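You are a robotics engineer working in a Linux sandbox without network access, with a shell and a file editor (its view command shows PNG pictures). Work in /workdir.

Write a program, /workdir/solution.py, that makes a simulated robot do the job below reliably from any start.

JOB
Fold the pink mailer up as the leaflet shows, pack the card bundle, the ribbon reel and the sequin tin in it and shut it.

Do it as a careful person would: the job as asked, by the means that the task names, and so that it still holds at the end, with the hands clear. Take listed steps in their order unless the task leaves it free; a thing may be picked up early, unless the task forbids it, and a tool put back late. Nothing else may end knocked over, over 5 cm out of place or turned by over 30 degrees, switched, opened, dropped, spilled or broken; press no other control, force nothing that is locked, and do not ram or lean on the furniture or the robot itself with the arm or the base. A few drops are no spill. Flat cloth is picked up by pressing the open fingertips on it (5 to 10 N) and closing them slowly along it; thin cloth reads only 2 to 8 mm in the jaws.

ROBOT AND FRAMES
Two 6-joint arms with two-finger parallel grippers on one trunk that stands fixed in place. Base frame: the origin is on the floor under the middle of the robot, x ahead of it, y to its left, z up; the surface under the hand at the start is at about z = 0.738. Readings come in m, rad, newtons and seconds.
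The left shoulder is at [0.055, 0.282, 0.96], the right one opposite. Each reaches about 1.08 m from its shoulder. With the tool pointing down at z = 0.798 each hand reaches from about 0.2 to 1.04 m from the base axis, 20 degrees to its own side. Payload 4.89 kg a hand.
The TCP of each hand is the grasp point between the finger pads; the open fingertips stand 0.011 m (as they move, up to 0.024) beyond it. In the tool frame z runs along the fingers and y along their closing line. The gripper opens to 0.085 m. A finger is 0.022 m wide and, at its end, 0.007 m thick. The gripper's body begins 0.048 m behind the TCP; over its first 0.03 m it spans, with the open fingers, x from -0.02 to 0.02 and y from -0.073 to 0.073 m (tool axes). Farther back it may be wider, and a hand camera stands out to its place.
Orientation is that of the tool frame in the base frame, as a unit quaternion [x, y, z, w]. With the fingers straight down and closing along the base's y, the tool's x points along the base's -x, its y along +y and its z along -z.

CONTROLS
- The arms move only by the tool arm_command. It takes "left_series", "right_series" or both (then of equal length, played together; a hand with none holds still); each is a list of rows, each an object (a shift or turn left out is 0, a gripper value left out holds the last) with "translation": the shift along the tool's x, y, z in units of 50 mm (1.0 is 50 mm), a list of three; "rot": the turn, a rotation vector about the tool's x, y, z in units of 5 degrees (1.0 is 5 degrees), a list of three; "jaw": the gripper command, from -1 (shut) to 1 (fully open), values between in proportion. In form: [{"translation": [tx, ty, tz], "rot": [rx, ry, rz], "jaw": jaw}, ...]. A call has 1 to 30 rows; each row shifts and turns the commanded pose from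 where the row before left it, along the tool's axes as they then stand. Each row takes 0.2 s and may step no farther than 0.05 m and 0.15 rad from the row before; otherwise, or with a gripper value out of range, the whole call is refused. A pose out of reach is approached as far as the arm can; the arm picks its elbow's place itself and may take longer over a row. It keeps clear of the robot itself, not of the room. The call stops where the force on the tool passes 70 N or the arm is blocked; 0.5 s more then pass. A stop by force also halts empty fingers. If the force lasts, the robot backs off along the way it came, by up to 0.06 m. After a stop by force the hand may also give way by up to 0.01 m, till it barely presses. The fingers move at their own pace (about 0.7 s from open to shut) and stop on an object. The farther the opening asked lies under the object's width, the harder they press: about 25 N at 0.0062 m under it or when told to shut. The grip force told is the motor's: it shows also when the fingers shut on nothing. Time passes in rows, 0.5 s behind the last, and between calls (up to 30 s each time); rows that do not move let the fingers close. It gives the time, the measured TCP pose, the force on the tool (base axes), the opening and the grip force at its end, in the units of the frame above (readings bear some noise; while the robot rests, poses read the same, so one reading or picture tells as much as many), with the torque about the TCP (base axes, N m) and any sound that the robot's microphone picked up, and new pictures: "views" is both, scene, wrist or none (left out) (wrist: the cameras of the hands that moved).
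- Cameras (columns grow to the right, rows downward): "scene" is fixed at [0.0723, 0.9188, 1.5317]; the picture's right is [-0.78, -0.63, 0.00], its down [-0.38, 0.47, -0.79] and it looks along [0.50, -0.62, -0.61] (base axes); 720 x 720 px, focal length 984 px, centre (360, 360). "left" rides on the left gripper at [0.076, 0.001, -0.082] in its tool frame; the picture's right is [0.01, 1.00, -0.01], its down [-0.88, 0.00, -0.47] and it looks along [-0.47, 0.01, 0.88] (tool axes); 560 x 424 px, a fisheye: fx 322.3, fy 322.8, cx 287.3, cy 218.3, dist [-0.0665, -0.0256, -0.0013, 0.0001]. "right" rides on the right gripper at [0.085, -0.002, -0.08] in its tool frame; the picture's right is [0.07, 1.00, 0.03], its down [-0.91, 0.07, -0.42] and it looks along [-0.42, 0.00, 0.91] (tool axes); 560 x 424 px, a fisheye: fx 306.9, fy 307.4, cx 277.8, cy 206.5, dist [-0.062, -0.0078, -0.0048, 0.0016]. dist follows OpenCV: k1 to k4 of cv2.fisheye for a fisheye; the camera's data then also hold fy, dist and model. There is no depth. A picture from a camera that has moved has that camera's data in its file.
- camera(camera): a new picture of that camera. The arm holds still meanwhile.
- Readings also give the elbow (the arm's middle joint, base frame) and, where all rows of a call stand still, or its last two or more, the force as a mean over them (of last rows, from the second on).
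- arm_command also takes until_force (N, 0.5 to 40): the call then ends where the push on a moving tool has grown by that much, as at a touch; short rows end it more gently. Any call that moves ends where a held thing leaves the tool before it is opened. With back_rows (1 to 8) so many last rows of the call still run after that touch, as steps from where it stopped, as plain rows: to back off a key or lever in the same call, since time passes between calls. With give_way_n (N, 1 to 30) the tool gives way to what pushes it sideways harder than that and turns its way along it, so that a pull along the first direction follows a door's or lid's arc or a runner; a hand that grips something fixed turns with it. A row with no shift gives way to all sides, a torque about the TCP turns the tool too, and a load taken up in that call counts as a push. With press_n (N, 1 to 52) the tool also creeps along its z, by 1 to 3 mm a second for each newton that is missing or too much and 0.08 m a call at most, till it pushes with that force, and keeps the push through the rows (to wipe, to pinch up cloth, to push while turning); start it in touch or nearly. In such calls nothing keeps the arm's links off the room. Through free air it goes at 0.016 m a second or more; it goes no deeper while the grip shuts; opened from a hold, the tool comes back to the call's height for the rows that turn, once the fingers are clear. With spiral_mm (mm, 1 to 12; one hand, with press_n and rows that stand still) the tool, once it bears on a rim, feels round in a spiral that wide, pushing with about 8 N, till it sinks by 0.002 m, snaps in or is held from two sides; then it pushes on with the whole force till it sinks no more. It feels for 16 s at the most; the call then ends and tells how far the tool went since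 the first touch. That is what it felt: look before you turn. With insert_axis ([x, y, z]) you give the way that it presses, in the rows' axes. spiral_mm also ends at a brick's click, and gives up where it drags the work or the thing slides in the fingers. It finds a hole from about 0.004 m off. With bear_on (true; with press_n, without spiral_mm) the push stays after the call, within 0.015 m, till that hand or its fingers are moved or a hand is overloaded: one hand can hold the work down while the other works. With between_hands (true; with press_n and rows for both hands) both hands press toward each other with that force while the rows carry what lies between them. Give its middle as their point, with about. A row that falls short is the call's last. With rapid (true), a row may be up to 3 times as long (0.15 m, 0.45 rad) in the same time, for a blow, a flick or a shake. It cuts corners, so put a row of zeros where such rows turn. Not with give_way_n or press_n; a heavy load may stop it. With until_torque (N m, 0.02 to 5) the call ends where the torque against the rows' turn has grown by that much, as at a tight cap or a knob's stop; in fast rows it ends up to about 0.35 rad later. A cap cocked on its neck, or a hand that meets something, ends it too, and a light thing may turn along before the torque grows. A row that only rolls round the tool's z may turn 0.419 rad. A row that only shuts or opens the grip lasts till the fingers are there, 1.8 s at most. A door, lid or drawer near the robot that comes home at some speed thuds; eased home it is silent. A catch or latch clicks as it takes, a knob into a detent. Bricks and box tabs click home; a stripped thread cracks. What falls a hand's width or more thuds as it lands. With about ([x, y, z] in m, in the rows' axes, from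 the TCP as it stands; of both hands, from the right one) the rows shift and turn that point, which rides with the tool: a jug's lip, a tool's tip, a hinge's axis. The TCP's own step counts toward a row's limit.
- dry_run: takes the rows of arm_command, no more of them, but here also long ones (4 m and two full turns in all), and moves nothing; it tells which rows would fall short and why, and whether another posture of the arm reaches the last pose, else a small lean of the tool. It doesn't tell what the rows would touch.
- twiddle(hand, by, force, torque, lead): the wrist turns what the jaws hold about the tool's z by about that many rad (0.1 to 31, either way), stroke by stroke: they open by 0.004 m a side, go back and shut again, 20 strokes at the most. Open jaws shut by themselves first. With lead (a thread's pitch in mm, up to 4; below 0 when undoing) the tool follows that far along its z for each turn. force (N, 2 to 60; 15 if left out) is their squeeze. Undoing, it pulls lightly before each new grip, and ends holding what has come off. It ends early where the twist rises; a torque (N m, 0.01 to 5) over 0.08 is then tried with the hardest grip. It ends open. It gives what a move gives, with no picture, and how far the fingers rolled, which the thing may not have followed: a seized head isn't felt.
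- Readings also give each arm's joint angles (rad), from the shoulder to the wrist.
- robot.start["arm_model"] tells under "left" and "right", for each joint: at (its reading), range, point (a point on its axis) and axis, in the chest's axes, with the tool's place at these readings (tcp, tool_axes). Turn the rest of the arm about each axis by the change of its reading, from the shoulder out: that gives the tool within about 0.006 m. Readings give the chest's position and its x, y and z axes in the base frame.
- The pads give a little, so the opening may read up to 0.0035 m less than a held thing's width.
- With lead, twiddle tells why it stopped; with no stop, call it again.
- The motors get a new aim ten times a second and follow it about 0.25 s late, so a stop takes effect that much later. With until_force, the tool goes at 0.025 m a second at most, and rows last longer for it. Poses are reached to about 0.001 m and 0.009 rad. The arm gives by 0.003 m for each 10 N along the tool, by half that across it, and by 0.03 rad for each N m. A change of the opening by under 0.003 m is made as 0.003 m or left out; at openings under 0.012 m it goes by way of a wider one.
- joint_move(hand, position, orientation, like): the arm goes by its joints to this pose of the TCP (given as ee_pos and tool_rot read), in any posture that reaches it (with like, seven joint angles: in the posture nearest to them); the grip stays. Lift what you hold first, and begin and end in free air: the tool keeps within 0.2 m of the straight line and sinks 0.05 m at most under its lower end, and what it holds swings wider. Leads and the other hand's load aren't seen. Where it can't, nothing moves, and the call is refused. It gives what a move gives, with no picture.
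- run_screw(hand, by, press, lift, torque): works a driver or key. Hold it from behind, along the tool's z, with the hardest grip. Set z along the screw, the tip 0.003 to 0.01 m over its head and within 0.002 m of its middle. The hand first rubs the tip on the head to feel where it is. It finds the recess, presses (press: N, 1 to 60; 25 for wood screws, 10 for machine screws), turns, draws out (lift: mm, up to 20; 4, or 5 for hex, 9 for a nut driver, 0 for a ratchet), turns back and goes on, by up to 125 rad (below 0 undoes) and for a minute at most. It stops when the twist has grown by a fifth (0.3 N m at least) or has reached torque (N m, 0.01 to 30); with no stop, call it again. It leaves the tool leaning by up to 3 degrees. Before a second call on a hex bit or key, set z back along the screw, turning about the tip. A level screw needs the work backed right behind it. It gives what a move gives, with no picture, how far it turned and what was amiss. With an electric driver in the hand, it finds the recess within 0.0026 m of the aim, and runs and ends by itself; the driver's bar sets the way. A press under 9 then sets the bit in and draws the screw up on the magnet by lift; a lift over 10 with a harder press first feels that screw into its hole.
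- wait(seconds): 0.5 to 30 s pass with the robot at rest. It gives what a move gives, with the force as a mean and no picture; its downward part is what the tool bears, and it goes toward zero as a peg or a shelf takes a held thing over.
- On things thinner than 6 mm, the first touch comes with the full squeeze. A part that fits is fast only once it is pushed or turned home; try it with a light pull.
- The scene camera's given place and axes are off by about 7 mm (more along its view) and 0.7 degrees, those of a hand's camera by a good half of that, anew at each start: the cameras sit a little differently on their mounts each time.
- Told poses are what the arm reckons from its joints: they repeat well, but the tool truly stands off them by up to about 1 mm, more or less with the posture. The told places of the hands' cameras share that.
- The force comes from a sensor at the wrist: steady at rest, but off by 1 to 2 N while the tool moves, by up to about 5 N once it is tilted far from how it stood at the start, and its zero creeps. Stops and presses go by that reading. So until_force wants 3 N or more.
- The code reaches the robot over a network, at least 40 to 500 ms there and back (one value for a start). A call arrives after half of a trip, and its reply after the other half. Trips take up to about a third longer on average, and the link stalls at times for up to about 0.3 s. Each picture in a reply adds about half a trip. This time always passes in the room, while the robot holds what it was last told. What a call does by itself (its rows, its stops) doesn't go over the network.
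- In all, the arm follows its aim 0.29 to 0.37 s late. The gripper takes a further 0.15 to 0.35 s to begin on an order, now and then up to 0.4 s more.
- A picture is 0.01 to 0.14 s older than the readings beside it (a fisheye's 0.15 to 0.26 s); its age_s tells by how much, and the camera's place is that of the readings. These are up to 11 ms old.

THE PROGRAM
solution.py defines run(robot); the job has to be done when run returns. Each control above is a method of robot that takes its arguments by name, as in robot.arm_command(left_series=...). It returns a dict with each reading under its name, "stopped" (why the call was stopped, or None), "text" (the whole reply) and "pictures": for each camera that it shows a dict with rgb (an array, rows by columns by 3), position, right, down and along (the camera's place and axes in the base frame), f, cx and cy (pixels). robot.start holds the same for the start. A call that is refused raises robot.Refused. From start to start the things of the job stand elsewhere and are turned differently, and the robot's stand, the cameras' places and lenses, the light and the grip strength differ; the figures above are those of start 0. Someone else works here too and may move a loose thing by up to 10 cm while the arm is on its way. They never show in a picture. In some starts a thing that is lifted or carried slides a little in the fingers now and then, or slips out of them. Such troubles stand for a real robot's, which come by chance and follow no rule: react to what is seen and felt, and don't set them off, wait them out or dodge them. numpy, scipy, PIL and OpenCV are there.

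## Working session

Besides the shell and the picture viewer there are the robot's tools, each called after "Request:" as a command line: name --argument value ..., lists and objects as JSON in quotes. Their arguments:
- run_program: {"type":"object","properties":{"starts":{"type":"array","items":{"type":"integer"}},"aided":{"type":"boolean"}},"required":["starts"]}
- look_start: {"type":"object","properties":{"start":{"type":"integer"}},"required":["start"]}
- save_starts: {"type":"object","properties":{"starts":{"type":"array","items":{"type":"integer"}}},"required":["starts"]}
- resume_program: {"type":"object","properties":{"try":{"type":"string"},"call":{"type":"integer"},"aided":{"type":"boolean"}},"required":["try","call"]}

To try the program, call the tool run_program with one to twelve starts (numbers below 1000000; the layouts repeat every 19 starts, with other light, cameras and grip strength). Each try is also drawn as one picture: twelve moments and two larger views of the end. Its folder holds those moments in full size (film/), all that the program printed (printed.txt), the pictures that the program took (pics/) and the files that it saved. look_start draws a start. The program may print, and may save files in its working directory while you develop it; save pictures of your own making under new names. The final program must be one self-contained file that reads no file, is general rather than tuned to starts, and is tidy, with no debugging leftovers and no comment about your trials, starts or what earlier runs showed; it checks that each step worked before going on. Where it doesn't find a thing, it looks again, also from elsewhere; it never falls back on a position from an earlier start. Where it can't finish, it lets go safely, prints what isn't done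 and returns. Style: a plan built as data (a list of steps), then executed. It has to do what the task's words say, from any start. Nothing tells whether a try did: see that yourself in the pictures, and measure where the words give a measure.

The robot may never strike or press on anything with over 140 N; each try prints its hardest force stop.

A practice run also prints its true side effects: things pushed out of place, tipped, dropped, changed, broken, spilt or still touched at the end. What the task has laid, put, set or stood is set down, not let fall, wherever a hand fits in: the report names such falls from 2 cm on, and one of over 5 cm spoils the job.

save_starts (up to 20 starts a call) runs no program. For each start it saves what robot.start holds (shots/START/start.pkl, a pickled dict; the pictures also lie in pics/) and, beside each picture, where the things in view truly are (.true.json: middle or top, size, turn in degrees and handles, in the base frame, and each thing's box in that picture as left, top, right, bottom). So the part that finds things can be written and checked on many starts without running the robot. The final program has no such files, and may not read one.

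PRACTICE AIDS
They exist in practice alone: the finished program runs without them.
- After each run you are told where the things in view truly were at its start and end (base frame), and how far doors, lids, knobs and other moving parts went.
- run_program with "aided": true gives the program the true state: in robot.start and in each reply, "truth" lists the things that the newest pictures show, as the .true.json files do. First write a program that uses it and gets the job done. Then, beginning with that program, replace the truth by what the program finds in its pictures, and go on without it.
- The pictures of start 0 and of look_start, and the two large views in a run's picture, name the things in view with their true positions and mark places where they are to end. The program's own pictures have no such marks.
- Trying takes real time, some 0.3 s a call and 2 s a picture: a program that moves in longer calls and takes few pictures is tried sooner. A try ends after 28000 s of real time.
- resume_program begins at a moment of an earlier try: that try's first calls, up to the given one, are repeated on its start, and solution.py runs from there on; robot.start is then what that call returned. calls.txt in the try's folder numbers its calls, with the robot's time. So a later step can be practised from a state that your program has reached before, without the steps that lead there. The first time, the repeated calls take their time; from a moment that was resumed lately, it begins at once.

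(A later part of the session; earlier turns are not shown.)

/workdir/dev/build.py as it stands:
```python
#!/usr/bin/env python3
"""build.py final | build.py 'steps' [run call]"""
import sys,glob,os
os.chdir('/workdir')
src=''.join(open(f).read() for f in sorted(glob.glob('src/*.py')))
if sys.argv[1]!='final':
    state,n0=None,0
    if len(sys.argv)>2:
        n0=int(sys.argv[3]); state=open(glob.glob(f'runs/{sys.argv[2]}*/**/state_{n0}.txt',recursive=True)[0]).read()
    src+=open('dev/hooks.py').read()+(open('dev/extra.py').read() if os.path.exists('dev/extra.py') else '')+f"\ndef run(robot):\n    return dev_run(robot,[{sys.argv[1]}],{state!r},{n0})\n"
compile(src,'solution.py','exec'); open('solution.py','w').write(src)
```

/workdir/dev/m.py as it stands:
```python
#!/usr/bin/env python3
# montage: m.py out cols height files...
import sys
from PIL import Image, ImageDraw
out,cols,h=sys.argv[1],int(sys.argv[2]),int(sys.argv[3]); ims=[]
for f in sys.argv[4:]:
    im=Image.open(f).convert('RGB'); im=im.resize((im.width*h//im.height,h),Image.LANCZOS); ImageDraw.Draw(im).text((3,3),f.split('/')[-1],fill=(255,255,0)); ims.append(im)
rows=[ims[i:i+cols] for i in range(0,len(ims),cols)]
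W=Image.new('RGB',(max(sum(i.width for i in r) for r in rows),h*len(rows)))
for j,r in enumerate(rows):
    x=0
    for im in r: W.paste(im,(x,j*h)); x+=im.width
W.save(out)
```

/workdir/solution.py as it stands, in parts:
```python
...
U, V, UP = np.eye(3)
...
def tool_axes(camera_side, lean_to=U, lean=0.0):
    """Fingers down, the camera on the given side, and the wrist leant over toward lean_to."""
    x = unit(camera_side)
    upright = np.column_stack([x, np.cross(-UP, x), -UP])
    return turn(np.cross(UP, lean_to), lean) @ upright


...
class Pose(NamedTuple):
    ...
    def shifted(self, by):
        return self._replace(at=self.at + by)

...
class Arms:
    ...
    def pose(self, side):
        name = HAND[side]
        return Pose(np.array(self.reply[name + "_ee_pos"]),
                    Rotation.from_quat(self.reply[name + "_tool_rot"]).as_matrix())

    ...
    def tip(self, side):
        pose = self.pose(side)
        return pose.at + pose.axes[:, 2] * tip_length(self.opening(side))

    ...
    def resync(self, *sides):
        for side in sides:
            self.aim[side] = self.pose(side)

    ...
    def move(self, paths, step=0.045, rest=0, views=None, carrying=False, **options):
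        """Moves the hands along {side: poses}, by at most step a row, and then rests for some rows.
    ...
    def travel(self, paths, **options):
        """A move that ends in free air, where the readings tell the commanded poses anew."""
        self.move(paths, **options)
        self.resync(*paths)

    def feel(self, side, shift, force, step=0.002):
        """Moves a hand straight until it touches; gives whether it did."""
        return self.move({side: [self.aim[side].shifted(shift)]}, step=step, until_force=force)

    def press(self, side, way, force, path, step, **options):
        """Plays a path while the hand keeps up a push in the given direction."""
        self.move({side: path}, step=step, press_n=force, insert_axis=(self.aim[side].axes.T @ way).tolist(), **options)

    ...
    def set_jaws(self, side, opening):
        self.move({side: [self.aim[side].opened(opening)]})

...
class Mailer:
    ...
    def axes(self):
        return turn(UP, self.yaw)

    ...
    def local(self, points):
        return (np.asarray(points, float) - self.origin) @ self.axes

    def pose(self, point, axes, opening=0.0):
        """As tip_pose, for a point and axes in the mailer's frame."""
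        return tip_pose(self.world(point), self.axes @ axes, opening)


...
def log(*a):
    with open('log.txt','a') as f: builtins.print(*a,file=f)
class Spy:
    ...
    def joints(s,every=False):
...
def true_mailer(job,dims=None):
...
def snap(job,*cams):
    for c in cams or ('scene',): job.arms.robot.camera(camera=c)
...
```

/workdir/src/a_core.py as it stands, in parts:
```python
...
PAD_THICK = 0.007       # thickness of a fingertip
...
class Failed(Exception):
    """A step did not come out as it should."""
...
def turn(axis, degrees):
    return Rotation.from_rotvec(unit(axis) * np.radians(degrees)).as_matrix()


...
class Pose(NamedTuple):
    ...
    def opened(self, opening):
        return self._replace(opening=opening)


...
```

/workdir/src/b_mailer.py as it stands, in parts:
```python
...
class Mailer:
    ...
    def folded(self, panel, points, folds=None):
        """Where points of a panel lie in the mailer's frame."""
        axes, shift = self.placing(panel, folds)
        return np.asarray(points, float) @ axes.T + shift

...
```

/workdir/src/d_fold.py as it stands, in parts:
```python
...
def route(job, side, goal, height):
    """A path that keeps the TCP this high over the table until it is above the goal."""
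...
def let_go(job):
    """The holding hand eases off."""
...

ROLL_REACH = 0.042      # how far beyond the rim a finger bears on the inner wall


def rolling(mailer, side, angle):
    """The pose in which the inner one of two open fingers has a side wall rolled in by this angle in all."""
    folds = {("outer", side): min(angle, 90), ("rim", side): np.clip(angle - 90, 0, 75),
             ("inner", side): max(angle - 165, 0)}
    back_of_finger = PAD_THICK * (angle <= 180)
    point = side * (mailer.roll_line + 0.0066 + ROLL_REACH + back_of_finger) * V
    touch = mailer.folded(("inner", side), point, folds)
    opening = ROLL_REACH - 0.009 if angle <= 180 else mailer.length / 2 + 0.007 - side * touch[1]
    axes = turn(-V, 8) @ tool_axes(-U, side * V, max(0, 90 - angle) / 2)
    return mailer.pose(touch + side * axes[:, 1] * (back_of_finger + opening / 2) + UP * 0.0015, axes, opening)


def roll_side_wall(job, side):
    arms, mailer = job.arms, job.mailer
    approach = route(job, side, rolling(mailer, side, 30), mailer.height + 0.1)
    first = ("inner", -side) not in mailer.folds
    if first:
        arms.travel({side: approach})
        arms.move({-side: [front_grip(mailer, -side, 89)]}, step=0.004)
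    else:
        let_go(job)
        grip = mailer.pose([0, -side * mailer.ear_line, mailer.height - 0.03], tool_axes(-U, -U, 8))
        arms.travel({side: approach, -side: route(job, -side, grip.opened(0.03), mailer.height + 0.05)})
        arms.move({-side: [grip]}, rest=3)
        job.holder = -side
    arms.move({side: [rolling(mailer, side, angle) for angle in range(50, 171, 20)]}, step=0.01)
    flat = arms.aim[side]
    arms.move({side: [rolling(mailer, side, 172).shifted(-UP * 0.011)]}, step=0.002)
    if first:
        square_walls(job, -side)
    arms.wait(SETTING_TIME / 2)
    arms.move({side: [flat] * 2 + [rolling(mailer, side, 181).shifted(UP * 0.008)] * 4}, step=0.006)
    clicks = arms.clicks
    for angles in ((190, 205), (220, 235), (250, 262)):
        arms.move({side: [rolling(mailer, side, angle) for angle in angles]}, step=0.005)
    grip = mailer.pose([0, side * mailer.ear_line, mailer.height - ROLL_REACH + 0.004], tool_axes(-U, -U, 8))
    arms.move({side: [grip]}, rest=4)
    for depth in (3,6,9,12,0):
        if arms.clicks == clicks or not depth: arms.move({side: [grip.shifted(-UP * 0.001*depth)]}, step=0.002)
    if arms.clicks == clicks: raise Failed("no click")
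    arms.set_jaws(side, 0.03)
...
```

View /tmp/a.png

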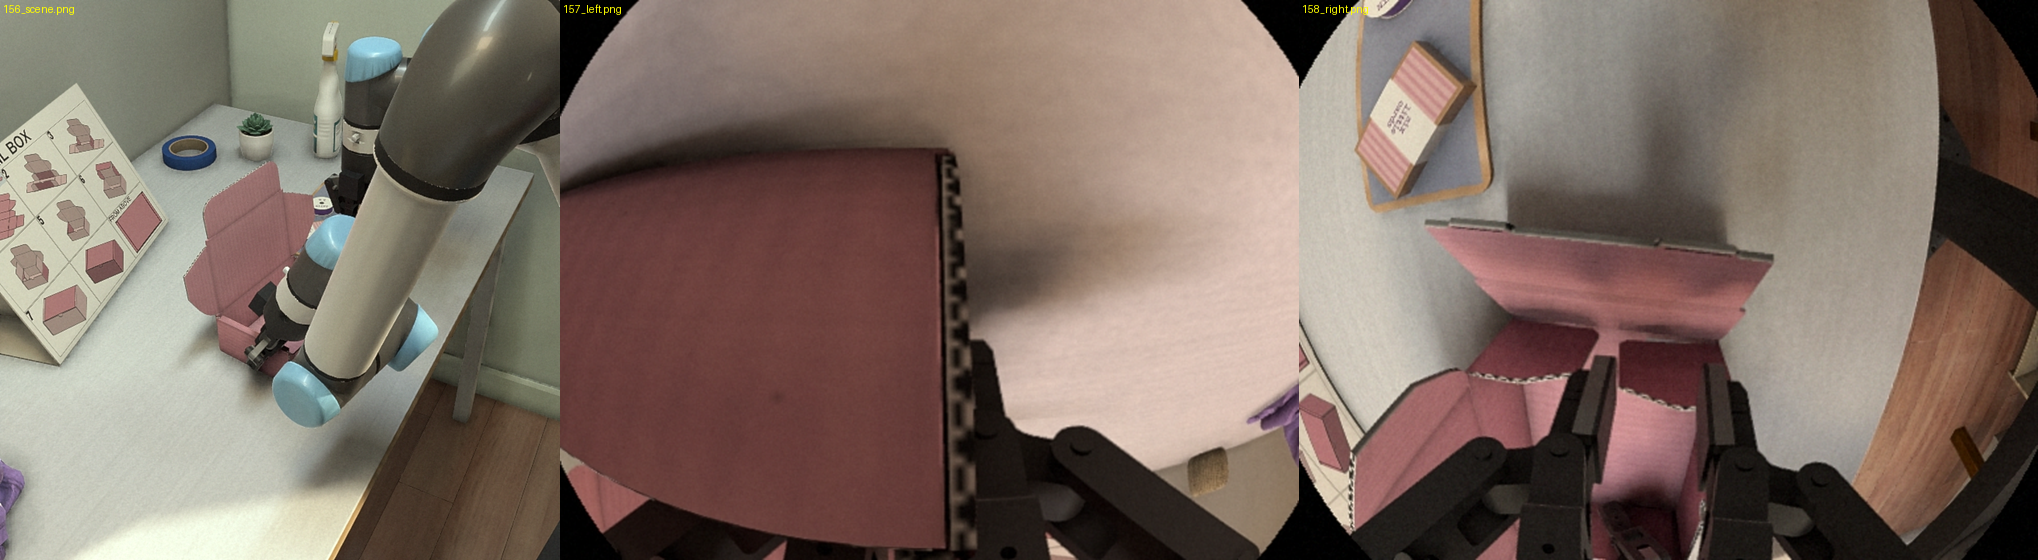

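```bash
cd /workdir
cat > dev/extra.py <<'E'
def xp(job):
    arms,m=job.arms,job.mailer; side=1
    arms.resync(1,-1); true_mailer(job)
    J=lambda: log('   ',arms.robot.joints(True))
    arms.set_jaws(1,0.013)
    ax=tool_axes(-U,-U,30)
    arms.move({1:[m.pose([-0.025,side*m.ear_line,m.height-0.03],ax,0.013)]},step=0.01)
    arms.travel({-1:[arms.aim[-1].shifted(UP*0.04)]},step=0.006); J()
    true_mailer(job)
    p=m.pose([0.01,side*(m.ear_line+0.003),m.height+0.016],tool_axes(-V,-V,20))
    arms.travel({-1:[p.shifted(UP*0.02),p]},step=0.02,rest=2); J()
    arms.feel(-1,-UP*0.02,4); log('tip',m.local(arms.tip(-1))*1000); J()
    for f in (12,20,30,45):
        arms.press(-1,-UP,f,[],0.002,rest=6,bear_on=True); log('tip',m.local(arms.tip(-1))*1000); J()
    arms.set_jaws(1,0); J()
    snap(job,'scene','left','right')
E
dev/build.py '(xp,)' 024 80 && sed -i 's/,80)$/,101)/' solution.py
```

```text
(no output)
```

Request:
resume_program --try "030_start0" --call 101 --aided true

```text
start 0: the program ran to its end; ended at 298 s after 14 calls; force stops 0; side effects: hm mailer left side is still touched; hm mailer left roll is still touched; hm mailer left inner is still touched; picture: runs/032_start0/film.png
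truly, at the start (base frame, m): pink mailer middle [0.604, 0.19, 0.739], turned -88.0 degrees; card bundle middle [0.778, -0.031, 0.751], turned 53.0 degrees; pink mailer inside top [0.609, 0.19, 0.741], turned -88.0 degrees; ribbon reel middle [0.815, -0.127, 0.751], turned 34.0 degrees; sequin tin middle [0.805, -0.198, 0.752], turned -122.0 degrees; pink mailer left front ear middle [0.506, 0.313, 0.739], turned to -0.0 degrees (shut 90.0, open 0.0); pink mailer left outer wall middle [0.599, 0.323, 0.739], turned to 0.0 degrees (shut 90.0, open 0.0); pink mailer front wall middle [0.509, 0.186, 0.739], turned to 0.0 degrees (shut 90.0, open 0.0); pink mailer left wall top middle [0.598, 0.358, 0.739], turned to 0.0 degrees (shut 90.0, open 0.0); pink mailer left inner wall middle [0.597, 0.392, 0.739], turned to 0.0 degrees (shut 90.0, open 0.0); pink mailer left back ear middle [0.694, 0.32, 0.739], turned to 0.0 degrees (shut 90.0, open 0.0); pink mailer back wall middle [0.7, 0.193, 0.739], turned to -0.0 degrees (shut 90.0, open 0.0); pink mailer right front ear middle [0.514, 0.06, 0.739], turned to -0.0 degrees (shut 90.0, open 0.0); pink mailer right outer wall middle [0.609, 0.056, 0.739], turned to 0.0 degrees (shut 90.0, open 0.0); mug middle [0.685, -0.416, 0.789], turned -142.0 degrees; pink mailer left lid wing middle [0.789, 0.31, 0.739], turned to 0.0 degrees (shut 90.0, open 0.0)
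truly, at the end (base frame, m): pink mailer middle [0.607, 0.19, 0.739], turned -86.0 degrees; card bundle middle [0.778, -0.031, 0.751], turned 53.0 degrees; pink mailer inside top [0.611, 0.19, 0.741], turned -86.0 degrees; ribbon reel middle [0.815, -0.127, 0.751], turned 34.0 degrees; sequin tin middle [0.805, -0.198, 0.752], turned -122.0 degrees; pink mailer left front ear middle [0.561, 0.285, 0.772], turned to 89.5 degrees (shut 90.0, open 0.0); pink mailer left wall top middle [0.599, 0.289, 0.803], turned to 69.9 degrees (shut 90.0, open 0.0); pink mailer left inner wall middle [0.6, 0.283, 0.773], turned to 106.1 degrees (shut 90.0, open 0.0); pink mailer left outer wall middle [0.599, 0.292, 0.771], turned to 89.6 degrees (shut 90.0, open 0.0); pink mailer left back ear middle [0.639, 0.291, 0.772], turned to 89.6 degrees (shut 90.0, open 0.0); pink mailer left lid wing middle [0.679, 0.309, 0.863], turned to -0.8 degrees (shut 90.0, open 0.0); pink mailer front wall middle [0.54, 0.185, 0.77], turned to 84.1 degrees (shut 90.0, open 0.0); pink mailer lid middle [0.687, 0.196, 0.863], turned to -1.5 degrees (shut 90.0, open 0.0); pink mailer back wall middle [0.674, 0.195, 0.77], turned to 83.2 degrees (shut 90.0, open 0.0); pink mailer tuck flap middle [0.701, 0.197, 0.952], turned to -0.9 degrees (shut 90.0, open 0.0); pink mailer right front ear middle [0.575, 0.09, 0.772], turned to 91.6 degrees (shut 90.0, open 0.0)
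truly, parts that move: pink mailer left front ear turns from 90 (shut) to 0 (open) degrees: -0 at the start, -0 to 90 on the way, 89.5 at the end; pink mailer left outer wall turns from 90 (shut) to 0 (open) degrees: 0 at the start, 0 to 90.5 on the way, 89.6 at the end; pink mailer front wall turns from 90 (shut) to 0 (open) degrees: 0 at the start, 0 to 91.4 on the way, 84.1 at the end; pink mailer left wall top turns from 90 (shut) to 0 (open) degrees: 0 at the start, 0 to 71 on the way, 69.9 at the end; pink mailer left inner wall turns from 90 (shut) to 0 (open) degrees: 0 at the start, 0 to 123.6 on the way, 106.1 at the end; pink mailer left back ear turns from 90 (shut) to 0 (open) degrees: 0 at the start, 0 to 89.6 on the way, 89.6 at the end; pink mailer back wall turns from 90 (shut) to 0 (open) degrees: -0 at the start, -0 to 91.4 on the way, 83.2 at the end; pink mailer right front ear turns from 90 (shut) to 0 (open) degrees: -0 at the start, -0 to 93.3 on the way, 91.6 at the end
```

```bash
cd /workdir && dev/l; cat > dev/p <<'E'
#!/bin/bash
d=$(ls -d /workdir/runs/* | tail -1); /workdir/dev/m.py /tmp/a.png 3 ${2:-424} $(ls $d/pics/*.png | tail -${1:-3})
E
chmod +x dev/p; dev/p
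```

```text
/workdir/runs/032_start0
== xp () t=274 real=0 call=101 F=91 B=64 lid=4 Lfe=90 Lbe=88 Lo=90 Lt=58 Li=122 Rfe=93 Rbe=88 Ro=46 Rt=1 Ri=1 Rw=13 |box(1,-1,0) y-0 t0
102 xp:4 l F(-1,-3,-0) o13.6; [r F(-3,1,21)] B=91 Lt=53
103 xp:6 l o13.6; [r F(-2,0,18)] Lt=49 Li=123 |box(0,1,1) y0 t0
104 xp:7 r e(-1,-1,-21) o28.6; F=87 B=87 Rfe=92 Rbe=86 Rw=22 LEFT-TOOL
105 xp:7 r o28.6; lid=-2
    F=87 B=87 lid=-2 Lfe=90 Lbe=88 Lo=90 Lt=49 Li=123 Rfe=92 Rbe=86 Ro=46 Rt=1 Ri=1 Rw=22 |box(0,1,1) y0 t0
106 xp:10 [l F(-4,4,-10) d(-1,1,-3)] r F(4,-4,10) e(1,-1,5); 
    F=87 B=87 lid=-2 Lfe=90 Lbe=88 Lo=90 Lt=49 Li=124 Rfe=92 Rbe=86 Ro=46 Rt=1 Ri=1 Rw=22 |box(0,1,1) y-0 t0
107 xp:11 r F(3,-1,0) e(0,0,18);  touch
tip [ 11.10763583 100.93469805  81.85484855]
    F=87 B=87 lid=-2 Lfe=90 Lbe=88 Lo=90 Lt=49 Li=124 Rfe=92 Rbe=86 Ro=46 Rt=1 Ri=1 Rw=22 |box(-1,0,1) y-0 t0
108 xp:13 [l F(-4,1,-8) d(-1,0,-2)] r F(4,-2,10) e(-1,-0,-4); 
tip [ 10.67741186 100.70145776  77.72831527]
    F=87 B=87 lid=-2 Lfe=90 Lbe=88 Lo=90 Lt=49 Li=124 Rfe=92 Rbe=86 Ro=46 Rt=1 Ri=1 Rw=22 |box(-1,1,1) y-0 t0
109 xp:13 [l F(-5,2,-11) d(-1,-0,-1)] r F(6,-3,16) e(1,-0,-12); lid=-4
tip [ 11.95582239 100.56287775  70.25678903]
    F=87 B=87 lid=-4 Lfe=90 Lbe=88 Lo=90 Lt=50 Li=123 Rfe=92 Rbe=86 Ro=46 Rt=1 Ri=1 Rw=22 |box(-1,1,1) y-0 t0
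110 xp:13 [l F(-6,3,-14) d(-1,1,-1)] r F(3,-4,29) e(1,-1,-14); F=84 B=83 lid=-2 Lt=70 Li=104
tip [ 11.94382154 100.06293361  67.7925846 ]
    F=84 B=83 lid=-2 Lfe=90 Lbe=88 Lo=90 Lt=70 Li=104 Rfe=92 Rbe=86 Ro=46 Rt=1 Ri=1 Rw=22 |box(-1,1,1) y-0 t0
111 xp:13 r F(-2,-6,46) e(1,-0,-14); 
tip [ 12.20155481 101.04007598  67.76553113]
    F=84 B=83 lid=-2 Lfe=90 Lbe=88 Lo=90 Lt=71 Li=104 Rfe=92 Rbe=86 Ro=46 Rt=1 Ri=1 Rw=22 |box(-1,1,2) y-0 t1
112 xp:14 l F(-6,6,-8) e(-2,1,-4) o12.9; [r F(-1,-8,46)] Li=106
    F=84 B=83 lid=-2 Lfe=90 Lbe=88 Lo=90 Lt=70 Li=106 Rfe=92 Rbe=86 Ro=46 Rt=1 Ri=1 Rw=22 |box(0,1,1) y-0 t0
113 snap:1  taken
114 snap:1  taken
115 snap:1 Lbe=90 taken
== end t=297 real=44 call=115 F=84 B=83 lid=-2 Lfe=90 Lbe=90 Lo=90 Lt=70 Li=106 Rfe=92 Rbe=86 Ro=46 Rt=1 Ri=1 Rw=22 |box(0,1,1) y-0 t0
```

View /tmp/a.png

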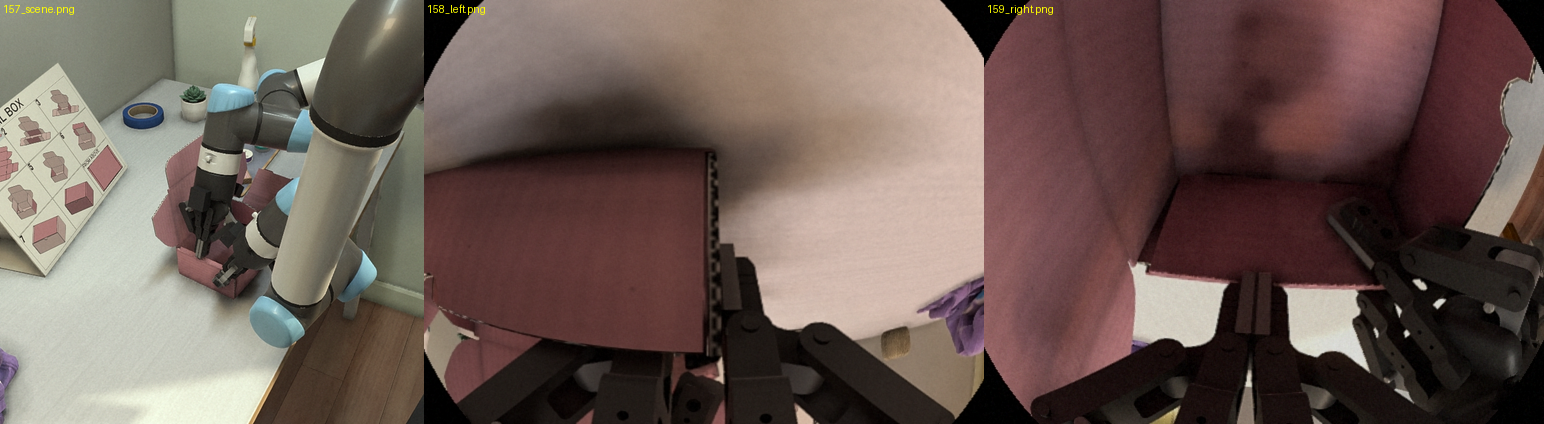

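```bash
cd /workdir
cat > dev/extra.py <<'E'
def xp(job):
    arms,m=job.arms,job.mailer; side=1
    arms.resync(1,-1); true_mailer(job)
    T=arms.robot.T
    J=lambda: log('   ',[T[k]['now'] for k in ('front wall','back wall','left outer wall','left wall top','left inner wall')],np.round(m.local(arms.tip(-1))*1000,1))
    arms.set_jaws(1,0.013)
    ax=tool_axes(-U,-U,30)
    arms.move({1:[m.pose([-0.03,side*m.ear_line,m.height-0.032],ax,0.013)]},step=0.01)
    arms.travel({-1:[arms.aim[-1].shifted(UP*0.04)]},step=0.006); J()
    arms.set_jaws(1,0); J()
    true_mailer(job)
    p=m.pose([0.014,side*(m.ear_line+0.006),m.height+0.018],tool_axes(-V,-V,33))
    arms.travel({-1:[p.shifted(UP*0.02),p]},step=0.02,rest=2,views='wrist'); J()
    arms.feel(-1,-UP*0.02,4); J()
    for f in (12,20,30,45):
        arms.press(-1,-UP,f,[],0.002,rest=6,bear_on=True); J()
    arms.set_jaws(1,0.0115); J()
    arms.set_jaws(1,0); J()
    snap(job,'scene','left','right')
E
dev/build.py '(xp,)' 024 80 && sed -i 's/,80)$/,101)/' solution.py
```

```text
(no output)
```

Request:
resume_program --try "030_start0" --call 101 --aided true

```text
start 0: the program ran to its end; ended at 302 s after 16 calls; force stops 0; side effects: hm mailer left side is still touched; hm mailer left roll is still touched; hm mailer left inner is still touched; hm mailer lid is still touched; picture: runs/033_start0/film.png
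truly, at the start (base frame, m): pink mailer middle [0.604, 0.19, 0.739], turned -88.0 degrees; card bundle middle [0.778, -0.031, 0.751], turned 53.0 degrees; pink mailer inside top [0.609, 0.19, 0.741], turned -88.0 degrees; ribbon reel middle [0.815, -0.127, 0.751], turned 34.0 degrees; sequin tin middle [0.805, -0.198, 0.752], turned -122.0 degrees; pink mailer left front ear middle [0.506, 0.313, 0.739], turned to -0.0 degrees (shut 90.0, open 0.0); pink mailer left outer wall middle [0.599, 0.323, 0.739], turned to 0.0 degrees (shut 90.0, open 0.0); pink mailer front wall middle [0.509, 0.186, 0.739], turned to 0.0 degrees (shut 90.0, open 0.0); pink mailer left wall top middle [0.598, 0.358, 0.739], turned to 0.0 degrees (shut 90.0, open 0.0); pink mailer left inner wall middle [0.597, 0.392, 0.739], turned to 0.0 degrees (shut 90.0, open 0.0); pink mailer left back ear middle [0.694, 0.32, 0.739], turned to 0.0 degrees (shut 90.0, open 0.0); pink mailer back wall middle [0.7, 0.193, 0.739], turned to -0.0 degrees (shut 90.0, open 0.0); pink mailer right front ear middle [0.514, 0.06, 0.739], turned to -0.0 degrees (shut 90.0, open 0.0); pink mailer right outer wall middle [0.609, 0.056, 0.739], turned to 0.0 degrees (shut 90.0, open 0.0); mug middle [0.685, -0.416, 0.789], turned -142.0 degrees; pink mailer left lid wing middle [0.789, 0.31, 0.739], turned to 0.0 degrees (shut 90.0, open 0.0)
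truly, at the end (base frame, m): pink mailer middle [0.607, 0.188, 0.741], turned -85.0 degrees; card bundle middle [0.778, -0.031, 0.751], turned 53.0 degrees; pink mailer inside top [0.611, 0.188, 0.742], turned -85.0 degrees; sequin tin middle [0.805, -0.198, 0.752], turned -122.0 degrees; pink mailer left front ear middle [0.563, 0.284, 0.769], turned to 89.6 degrees (shut 90.0, open 0.0); pink mailer left wall top middle [0.599, 0.288, 0.801], turned to 95.0 degrees (shut 90.0, open 0.0); pink mailer left outer wall middle [0.599, 0.29, 0.771], turned to 89.6 degrees (shut 90.0, open 0.0); pink mailer left inner wall middle [0.599, 0.284, 0.77], turned to 85.4 degrees (shut 90.0, open 0.0); pink mailer left back ear middle [0.636, 0.29, 0.771], turned to 89.5 degrees (shut 90.0, open 0.0); pink mailer left lid wing middle [0.673, 0.31, 0.863], turned to -0.8 degrees (shut 90.0, open 0.0); pink mailer front wall middle [0.543, 0.183, 0.772], turned to 90.1 degrees (shut 90.0, open 0.0); pink mailer lid middle [0.682, 0.196, 0.866], turned to -3.0 degrees (shut 90.0, open 0.0); pink mailer back wall middle [0.673, 0.194, 0.772], turned to 86.4 degrees (shut 90.0, open 0.0); pink mailer tuck flap middle [0.692, 0.199, 0.955], turned to -0.9 degrees (shut 90.0, open 0.0); pink mailer right back ear middle [0.652, 0.092, 0.775], turned to 86.2 degrees (shut 90.0, open 0.0); pink mailer right front ear middle [0.579, 0.088, 0.773], turned to 91.5 degrees (shut 90.0, open 0.0)
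truly, parts that move: pink mailer left front ear turns from 90 (shut) to 0 (open) degrees: -0 at the start, -0 to 90 on the way, 89.6 at the end; pink mailer left outer wall turns from 90 (shut) to 0 (open) degrees: 0 at the start, 0 to 90.5 on the way, 89.6 at the end; pink mailer front wall turns from 90 (shut) to 0 (open) degrees: 0 at the start, 0 to 91.4 on the way, 90.1 at the end; pink mailer left wall top turns from 90 (shut) to 0 (open) degrees: 0 at the start, 0 to 95.4 on the way, 95 at the end; pink mailer left inner wall turns from 90 (shut) to 0 (open) degrees: 0 at the start, 0 to 123.5 on the way, 85.4 at the end; pink mailer left back ear turns from 90 (shut) to 0 (open) degrees: 0 at the start, 0 to 90 on the way, 89.5 at the end; pink mailer back wall turns from 90 (shut) to 0 (open) degrees: -0 at the start, -0 to 91.4 on the way, 86.4 at the end; pink mailer right front ear turns from 90 (shut) to 0 (open) degrees: -0 at the start, -0 to 93.3 on the way, 91.5 at the end
```

```bash
cd /workdir && dev/l; dev/p
```

```text
/workdir/runs/033_start0
== xp () t=274 real=0 call=101 F=91 B=64 lid=4 Lfe=90 Lbe=88 Lo=90 Lt=58 Li=122 Rfe=93 Rbe=88 Ro=46 Rt=1 Ri=1 Rw=13 |box(1,-1,0) y-0 t0
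102 xp:5 l F(-1,-3,-0) o13.6; [r F(-3,1,21)] B=91 Lt=53
103 xp:7 l F(3,-3,0) o13.6; Lt=49 Li=124 |box(-1,1,1) y1 t0
104 xp:8 r e(-0,-0,-22) o27.9; Rfe=92 Rbe=86 Rw=17 LEFT-TOOL
105 xp:8 r o27.9; B=89 lid=-2 Rw=21
    [90.5, 89.42834219879697, 90.4, 49.3, 123.4] [  0.5 -96.7  80.2]
106 xp:9 l o9.2; Lt=58 Li=122 |box(-2,-1,2) y1 t0
    [90.6, 88.85679818827084, 90.5, 57.6, 121.9] [  0.5 -96.6  80.2]
107 xp:12 r; lid=-7 Lbe=90 |box(0,0,1) y-1 t0
    [90.6, 89.4, 90.4, 58.7, 120.8] [ 14.4 104.9  80.2]
108 xp:13 r e(-0,-0,13);  touch
    [90.5, 89.3, 90.4, 58.9, 120.6] [ 14.  104.4  73. ]
109 xp:15 r F(-2,-2,11); Lt=59 Li=120
    [90.5, 89.3, 90.4, 59.1, 120.4] [ 14.2 104.9  72.5]
110 xp:15 r F(-5,-3,21); 
    [90.5, 89.2, 90.4, 59.7, 119.9] [ 14.2 105.   72.2]
111 xp:15 r F(-7,-5,30); Lt=61 Li=119
    [90.5, 89.1, 90.4, 60.9, 118.7] [ 14.5 104.6  71.7]
112 xp:15 r F(-8,-9,43) e(1,-1,-4); B=86 lid=-2 Lt=82 Li=98 heard: click, click
    [90.5, 86.2, 89.7, 81.9, 98.4] [ 15.2 103.7  68.9]
113 xp:16 l F(1,2,1) o11.9; [r F(-6,-8,44) d(1,0,-3)] Lt=95 Li=85 |box(1,1,4) y-1 t2
    [90.1, 86.3, 89.5, 95.4, 85.0] [ 16.  103.9  66.5]
114 xp:17 l F(1,3,-0) e(1,2,0) o9.5; [r F(-7,-11,44)] |box(2,1,2) y0 t1
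    [90.1, 86.4, 89.6, 95.0, 85.4] [ 16.2 103.   66.3]
115 snap:1  taken
116 snap:1  taken
117 snap:1  taken
== end t=301 real=52 call=117 F=90 B=86 lid=-3 Lfe=90 Lbe=90 Lo=90 Lt=95 Li=85 Rfe=92 Rbe=86 Ro=46 Rt=1 Ri=1 Rw=21 |box(2,1,2) y0 t1
```

```bash
cd /workdir
cat > dev/extra.py <<'E'
def xp(job):
    arms,m=job.arms,job.mailer; side=1
    arms.resync(1,-1)
    arms.travel({-1:[arms.aim[-1].shifted(UP*0.03)]},step=0.01)
    arms.set_jaws(1,0.04)
    arms.travel({-1:[arms.aim[-1].shifted(UP*0.06-m.axes@V*0.2)]})
    p=arms.aim[1].shifted(-arms.aim[1].axes[:,2]*0.1)
    arms.travel({1:[p]},rest=3,views='both'); true_mailer(job)
    snap(job,'right')
    m.folds.update({("outer", side): 90, ("rim", side): 90, ("inner", side): 90}); job.holder=None
E
dev/build.py '(xp,),(roll_side_wall,-1),(snap,"scene","left","right")' 024 80 && sed -i 's/,80)$/,114)/' solution.py
```

```text
(no output)
```

Request:
resume_program --try "033_start0" --call 114 --aided true

```text
start 0: the program ran to its end; ended at 344 s after 21 calls; force stops 0; side effects: hm mailer right dust is still touched; hm mailer right side is still touched; hm mailer right inner is still touched; hm mailer left side is still touched; hm mailer left inner is still touched; picture: runs/034_start0/film.png
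truly, at the start (base frame, m): pink mailer middle [0.604, 0.19, 0.739], turned -88.0 degrees; card bundle middle [0.778, -0.031, 0.751], turned 53.0 degrees; pink mailer inside top [0.609, 0.19, 0.741], turned -88.0 degrees; ribbon reel middle [0.815, -0.127, 0.751], turned 34.0 degrees; sequin tin middle [0.805, -0.198, 0.752], turned -122.0 degrees; pink mailer left front ear middle [0.506, 0.313, 0.739], turned to -0.0 degrees (shut 90.0, open 0.0); pink mailer left outer wall middle [0.599, 0.323, 0.739], turned to 0.0 degrees (shut 90.0, open 0.0); pink mailer front wall middle [0.509, 0.186, 0.739], turned to 0.0 degrees (shut 90.0, open 0.0); pink mailer left wall top middle [0.598, 0.358, 0.739], turned to 0.0 degrees (shut 90.0, open 0.0); pink mailer left inner wall middle [0.597, 0.392, 0.739], turned to 0.0 degrees (shut 90.0, open 0.0); pink mailer left back ear middle [0.694, 0.32, 0.739], turned to 0.0 degrees (shut 90.0, open 0.0); pink mailer back wall middle [0.7, 0.193, 0.739], turned to -0.0 degrees (shut 90.0, open 0.0); pink mailer right front ear middle [0.514, 0.06, 0.739], turned to -0.0 degrees (shut 90.0, open 0.0); pink mailer right outer wall middle [0.609, 0.056, 0.739], turned to 0.0 degrees (shut 90.0, open 0.0); mug middle [0.685, -0.416, 0.789], turned -142.0 degrees; pink mailer left lid wing middle [0.789, 0.31, 0.739], turned to 0.0 degrees (shut 90.0, open 0.0)
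truly, at the end (base frame, m): pink mailer middle [0.607, 0.184, 0.739], turned -84.0 degrees; card bundle middle [0.778, -0.031, 0.751], turned 53.0 degrees; pink mailer inside top [0.612, 0.184, 0.741], turned -84.0 degrees; ribbon reel middle [0.815, -0.127, 0.751], turned 34.0 degrees; sequin tin middle [0.805, -0.198, 0.752], turned -122.0 degrees; pink mailer left wall top middle [0.598, 0.282, 0.802], turned to 93.4 degrees (shut 90.0, open 0.0); pink mailer right wall top middle [0.617, 0.085, 0.802], turned to 94.6 degrees (shut 90.0, open 0.0); pink mailer right inner wall middle [0.616, 0.098, 0.772], turned to 67.6 degrees (shut 90.0, open 0.0); pink mailer right outer wall middle [0.617, 0.082, 0.771], turned to 89.1 degrees (shut 90.0, open 0.0); pink mailer left outer wall middle [0.597, 0.285, 0.771], turned to 89.6 degrees (shut 90.0, open 0.0); pink mailer left inner wall middle [0.598, 0.279, 0.77], turned to 87.0 degrees (shut 90.0, open 0.0); pink mailer right front ear middle [0.581, 0.082, 0.769], turned to 89.5 degrees (shut 90.0, open 0.0); pink mailer left front ear middle [0.562, 0.279, 0.769], turned to 89.6 degrees (shut 90.0, open 0.0); pink mailer right back ear middle [0.654, 0.089, 0.771], turned to 89.5 degrees (shut 90.0, open 0.0); pink mailer left back ear middle [0.635, 0.286, 0.771], turned to 89.5 degrees (shut 90.0, open 0.0); pink mailer right lid wing middle [0.668, 0.086, 0.865], turned to 55.9 degrees (shut 90.0, open 0.0)
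truly, parts that move: pink mailer left front ear turns from 90 (shut) to 0 (open) degrees: -0 at the start, -0 to 90 on the way, 89.6 at the end; pink mailer left outer wall turns from 90 (shut) to 0 (open) degrees: 0 at the start, 0 to 90.5 on the way, 89.6 at the end; pink mailer front wall turns from 90 (shut) to 0 (open) degrees: 0 at the start, 0 to 91.4 on the way, 89.9 at the end; pink mailer left wall top turns from 90 (shut) to 0 (open) degrees: 0 at the start, 0 to 95.4 on the way, 93.4 at the end; pink mailer left inner wall turns from 90 (shut) to 0 (open) degrees: 0 at the start, 0 to 123.5 on the way, 87 at the end; pink mailer left back ear turns from 90 (shut) to 0 (open) degrees: 0 at the start, 0 to 89.5 on the way, 89.5 at the end; pink mailer back wall turns from 90 (shut) to 0 (open) degrees: -0 at the start, -0 to 91.4 on the way, 87.6 at the end; pink mailer right front ear turns from 90 (shut) to 0 (open) degrees: -0 at the start, -0 to 93.3 on the way, 89.5 at the end
```

```bash
cd /workdir; dev/l; dev/p
```

```text
/workdir/runs/034_start0
== xp () t=301 real=0 call=114 F=90 B=86 lid=-3 Lfe=90 Lbe=88 Lo=90 Lt=95 Li=85 Rfe=92 Rbe=86 Ro=50 Rt=1 Ri=1 Rw=22 |box(1,-1,2) y1 t1
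115 xp:3 r e(-2,3,-26); |box(1,-1,0) y1 t0
116 xp:4 l o40.5; 
117 xp:5 r e(2,0,0); Ro=46
118 xp:7 l e(1,-2,-1) o40.5; 
119 snap:1  taken
== roll_side_wall (-1,) t=308 real=11 call=119 F=90 B=88 lid=-2 Lfe=90 Lbe=88 Lo=90 Lt=94 Li=86 Rfe=92 Rbe=86 Ro=46 Rt=1 Ri=1 Rw=22 |box(0,0,1) y-0 t0
120 roll_side_wa:10 l o30.3; r o32.6; Lbe=90
121 roll_side_wa:11 l o9.5; 
122 roll_side_wa:13 r o34.3; B=86 Rbe=90 Ro=90 Rt=61 Ri=13 Rw=156
123 roll_side_wa:15 r F(-2,1,6) e(1,1,3) o33.3; Rt=84 Ri=7 Rw=84
124 roll_side_wa:18 l o9.5; r F(-1,1,6) e(2,1,2) o33.3; Rt=88 Ri=6
125 roll_side_wa:19 r o56.1; Rt=77 |box(-0,-2,1) y1 t0
126 roll_side_wa:22 r F(-4,1,11) e(1,1,6) o52.0; Ro=88 Rt=97 Ri=8
127 roll_side_wa:22 r F(-1,2,2) e(1,1,2) o37.7; Rbe=92 Ro=90 Rt=98 Ri=39 Rw=66 LEFT-TOOL
128 roll_side_wa:22 r F(0,2,1) o37.7; Ri=41
129 roll_side_wa:22 r F(-1,8,7) e(0,2,3) o21.8; Rbe=90 Ri=62 Rw=58
130 roll_side_wa:24 r F(-2,6,7) e(0,2,3) o21.8; Rfe=90 Rt=97 Ri=65 Rw=56
131 roll_side_wa:26 r F(-4,5,13) e(0,2,6) o21.1; 
132 roll_side_wa:26 r F(-5,4,20) e(0,2,9) o21.1; 
133 roll_side_wa:26 r F(-6,3,25) e(0,1,12) o21.1; 
134 roll_side_wa:26 r F(-8,2,31) e(0,2,15) o21.1; Ri=67
135 roll_side_wa:26 r F(-1,4,7) e(0,2,3) o21.1; Rt=95
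FAILED Failed('no click')
== end t=344 real=70 call=135 F=90 B=87 lid=-2 Lfe=90 Lbe=90 Lo=90 Lt=93 Li=87 Rfe=90 Rbe=90 Ro=89 Rt=95 Ri=68 Rw=56 |box(-1,-3,1) y1 t0
```

```bash
cd /workdir
rm -f dev/extra.py; python3 - <<'E'
s=open('src/d_fold.py').read()
i=s.index('ROLL_REACH = ')
s=s[:i]+'''def rolling(mailer, side, angle):
    """The pose in which the inner one of two open fingers has a side wall rolled in by this angle in all."""
    folds = {("outer", side): min(angle, 90), ("rim", side): np.clip(angle - 90, 0, 90),
             ("inner", side): max(angle - 180, 0)}
    reach = np.interp(angle, (190, 235), (0.04, min(mailer.height - 0.011, 0.058)))
    back_of_finger = PAD_THICK * (angle <= 180)
    touch = mailer.folded(("inner", side), side * (mailer.roll_line + 0.0066 + reach + back_of_finger) * V, folds)
    opening = 0.058 if angle <= 180 else mailer.length / 2 + 0.008 - side * touch[1]
    axes = turn(-V, 8) @ tool_axes(-U, side * V, max(0, 90 - angle) / 2)
    return mailer.pose(touch + side * axes[:, 1] * (back_of_finger + opening / 2) + UP * 0.0025, axes, opening)


def side_grip(mailer, side, depth):
    """The pose of a hand that has a double side wall this deep in its jaws."""
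    return mailer.pose([0, side * mailer.ear_line, mailer.height - depth], tool_axes(-U, -U, 8))


def roll_side_wall(job, side):
    arms, mailer = job.arms, job.mailer
    approach = route(job, side, rolling(mailer, side, 30), mailer.height + 0.1)
    let_go(job)
    grip = side_grip(mailer, -side, 0.03)
    arms.travel({side: approach, -side: route(job, -side, grip.opened(0.03), mailer.height + 0.05)})
    arms.move({-side: [grip]}, rest=3)
    job.holder = -side
    clicks = arms.clicks
    arms.move({side: [rolling(mailer, side, angle) for angle in range(50, 171, 20)]}, step=0.01)
    arms.move({side: [rolling(mailer, side, angle) for angle in range(185, 246, 15)]}, step=0.005)
    grip = side_grip(mailer, side, min(mailer.height - 0.012, 0.057))
    arms.move({side: [grip]}, step=0.002, rest=4)
    for _ in range(3):
        if arms.clicks - clicks >= 2:
            break
        arms.set_jaws(side, arms.opening(side) + 0.004)
        arms.set_jaws(side, 0)
    if arms.clicks == clicks: raise Failed("no click")
    arms.set_jaws(side, 0.03)
    arms.travel({side: [arms.aim[side].shifted(UP * 0.085)]})
    mailer.folds.update({("outer", side): 90, ("rim", side): 90, ("inner", side): 90})
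'''
open('src/d_fold.py','w').write(s)
E
dev/build.py '(roll_side_wall,-1),(snap,"scene","left","right")' 034 119
```

```text
(no output)
```

Request:
resume_program --try "034_start0" --call 119 --aided true

```text
start 0: the program ran to its end; ended at 337 s after 11 calls; force stops 0; side effects: hm mailer right dust is still touched; hm mailer right side is still touched; hm mailer right inner is still touched; hm mailer left side is still touched; hm mailer left inner is still touched; picture: runs/035_start0/film.png
truly, at the start (base frame, m): pink mailer middle [0.604, 0.19, 0.739], turned -88.0 degrees; card bundle middle [0.778, -0.031, 0.751], turned 53.0 degrees; pink mailer inside top [0.609, 0.19, 0.741], turned -88.0 degrees; ribbon reel middle [0.815, -0.127, 0.751], turned 34.0 degrees; sequin tin middle [0.805, -0.198, 0.752], turned -122.0 degrees; pink mailer left front ear middle [0.506, 0.313, 0.739], turned to -0.0 degrees (shut 90.0, open 0.0); pink mailer left outer wall middle [0.599, 0.323, 0.739], turned to 0.0 degrees (shut 90.0, open 0.0); pink mailer front wall middle [0.509, 0.186, 0.739], turned to 0.0 degrees (shut 90.0, open 0.0); pink mailer left wall top middle [0.598, 0.358, 0.739], turned to 0.0 degrees (shut 90.0, open 0.0); pink mailer left inner wall middle [0.597, 0.392, 0.739], turned to 0.0 degrees (shut 90.0, open 0.0); pink mailer left back ear middle [0.694, 0.32, 0.739], turned to 0.0 degrees (shut 90.0, open 0.0); pink mailer back wall middle [0.7, 0.193, 0.739], turned to -0.0 degrees (shut 90.0, open 0.0); pink mailer right front ear middle [0.514, 0.06, 0.739], turned to -0.0 degrees (shut 90.0, open 0.0); pink mailer right outer wall middle [0.609, 0.056, 0.739], turned to 0.0 degrees (shut 90.0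, open 0.0); mug middle [0.685, -0.416, 0.789], turned -142.0 degrees; pink mailer left lid wing middle [0.789, 0.31, 0.739], turned to 0.0 degrees (shut 90.0, open 0.0)
truly, at the end (base frame, m): pink mailer middle [0.608, 0.186, 0.74], turned -85.0 degrees; card bundle middle [0.778, -0.031, 0.751], turned 53.0 degrees; pink mailer inside top [0.612, 0.186, 0.741], turned -85.0 degrees; ribbon reel middle [0.815, -0.127, 0.751], turned 34.0 degrees; sequin tin middle [0.805, -0.198, 0.752], turned -122.0 degrees; pink mailer right inner wall middle [0.617, 0.091, 0.772], turned to 102.3 degrees (shut 90.0, open 0.0); pink mailer left wall top middle [0.599, 0.284, 0.803], turned to 93.1 degrees (shut 90.0, open 0.0); pink mailer right outer wall middle [0.617, 0.084, 0.771], turned to 90.3 degrees (shut 90.0, open 0.0); pink mailer left outer wall middle [0.598, 0.287, 0.772], turned to 89.6 degrees (shut 90.0, open 0.0); pink mailer left inner wall middle [0.599, 0.281, 0.771], turned to 87.4 degrees (shut 90.0, open 0.0); pink mailer right wall top middle [0.617, 0.088, 0.803], turned to 78.0 degrees (shut 90.0, open 0.0); pink mailer right front ear middle [0.581, 0.084, 0.77], turned to 89.8 degrees (shut 90.0, open 0.0); pink mailer right back ear middle [0.654, 0.091, 0.771], turned to 89.9 degrees (shut 90.0, open 0.0); pink mailer left front ear middle [0.563, 0.281, 0.77], turned to 89.6 degrees (shut 90.0, open 0.0); pink mailer left back ear middle [0.636, 0.287, 0.771], turned to 89.5 degrees (shut 90.0, open 0.0); pink mailer right lid wing middle [0.671, 0.087, 0.865], turned to 54.8 degrees (shut 90.0, open 0.0)
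truly, parts that move: pink mailer left front ear turns from 90 (shut) to 0 (open) degrees: -0 at the start, -0 to 89.6 on the way, 89.6 at the end; pink mailer left outer wall turns from 90 (shut) to 0 (open) degrees: 0 at the start, 0 to 89.8 on the way, 89.6 at the end; pink mailer front wall turns from 90 (shut) to 0 (open) degrees: 0 at the start, 0 to 90.1 on the way, 89.9 at the end; pink mailer left wall top turns from 90 (shut) to 0 (open) degrees: 0 at the start, 0 to 95 on the way, 93.1 at the end; pink mailer left inner wall turns from 90 (shut) to 0 (open) degrees: 0 at the start, 0 to 87.4 on the way, 87.4 at the end; pink mailer left back ear turns from 90 (shut) to 0 (open) degrees: 0 at the start, 0 to 89.6 on the way, 89.5 at the end; pink mailer back wall turns from 90 (shut) to 0 (open) degrees: -0 at the start, -0 to 87.6 on the way, 87.6 at the end; pink mailer right front ear turns from 90 (shut) to 0 (open) degrees: -0 at the start, -0 to 91.5 on the way, 89.8 at the end
```

```bash
cd /workdir; dev/l
```

```text
/workdir/runs/035_start0
== roll_side_wall (-1,) t=308 real=0 call=119 F=90 B=88 lid=-2 Lfe=90 Lbe=88 Lo=90 Lt=94 Li=86 Rfe=92 Rbe=86 Ro=46 Rt=1 Ri=1 Rw=22 |box(0,0,1) y-0 t0
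120 roll_side_wa:5 l o30.3; r o58.5; Lbe=90
121 roll_side_wa:6 l o9.5; 
122 roll_side_wa:9 r F(-2,-0,2) o59.8; B=86 Rbe=90 Ro=90 Rt=56 Ri=13 Rw=158
123 roll_side_wa:10 r F(-15,5,38) e(-1,4,21) o38.1; F=94 B=81 Rt=93 Ri=42 Rw=82 |box(-1,-2,5) y1 t4
124 roll_side_wa:12 r F(-3,-3,12) e(1,-0,5) o9.2; F=90 B=87 Li=87 Rfe=90 Rt=70 Ri=110 Rw=56 |box(1,-0,2) y1 t0
125 roll_side_wa:16 r e(0,-1,5) o13.3; Rt=76 Ri=104
126 roll_side_wa:17 r e(0,-1,5) o9.5; 
127 roll_side_wa:16 r e(1,-1,5) o13.3; 
128 roll_side_wa:17 r e(1,-1,5) o9.5; Rt=77
129 roll_side_wa:16 r e(1,-1,5) o13.3; Ri=102
130 roll_side_wa:17 r e(1,-1,5) o9.5; 
FAILED Failed('no click')
== end t=337 real=43 call=130 F=90 B=87 lid=-2 Lfe=90 Lbe=90 Lo=90 Lt=93 Li=87 Rfe=90 Rbe=90 Ro=90 Rt=78 Ri=102 Rw=55 |box(-0,-1,2) y-0 t0
```

```bash
cd /workdir && cat > dev/extra.py <<'E'
def xp(job):
    arms,m=job.arms,job.mailer; side=-1
    arms.resync(1,-1); true_mailer(job)
    T=arms.robot.T
    J=lambda: log('   ',[T[k]['now'] for k in ('right outer wall','right wall top','right inner wall')],np.round(m.local(arms.tip(-1))*1000,1))
    arms.set_jaws(-1,0.016)
    g=side_grip(m,side,0.025)
    arms.travel({-1:[g.opened(0.016)]},step=0.01,rest=1); J()
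    arms.set_jaws(-1,0); J()
    for d in (3,6,9,12,15,18,0):
        arms.move({-1:[g.shifted(-UP*d*.001)]},step=0.002); J()
    arms.set_jaws(-1,0.03); J()
E
dev/build.py '(xp,)' 034 119 && sed -i 's/,119)$/,130)/' solution.py
```

```text
(no output)
```

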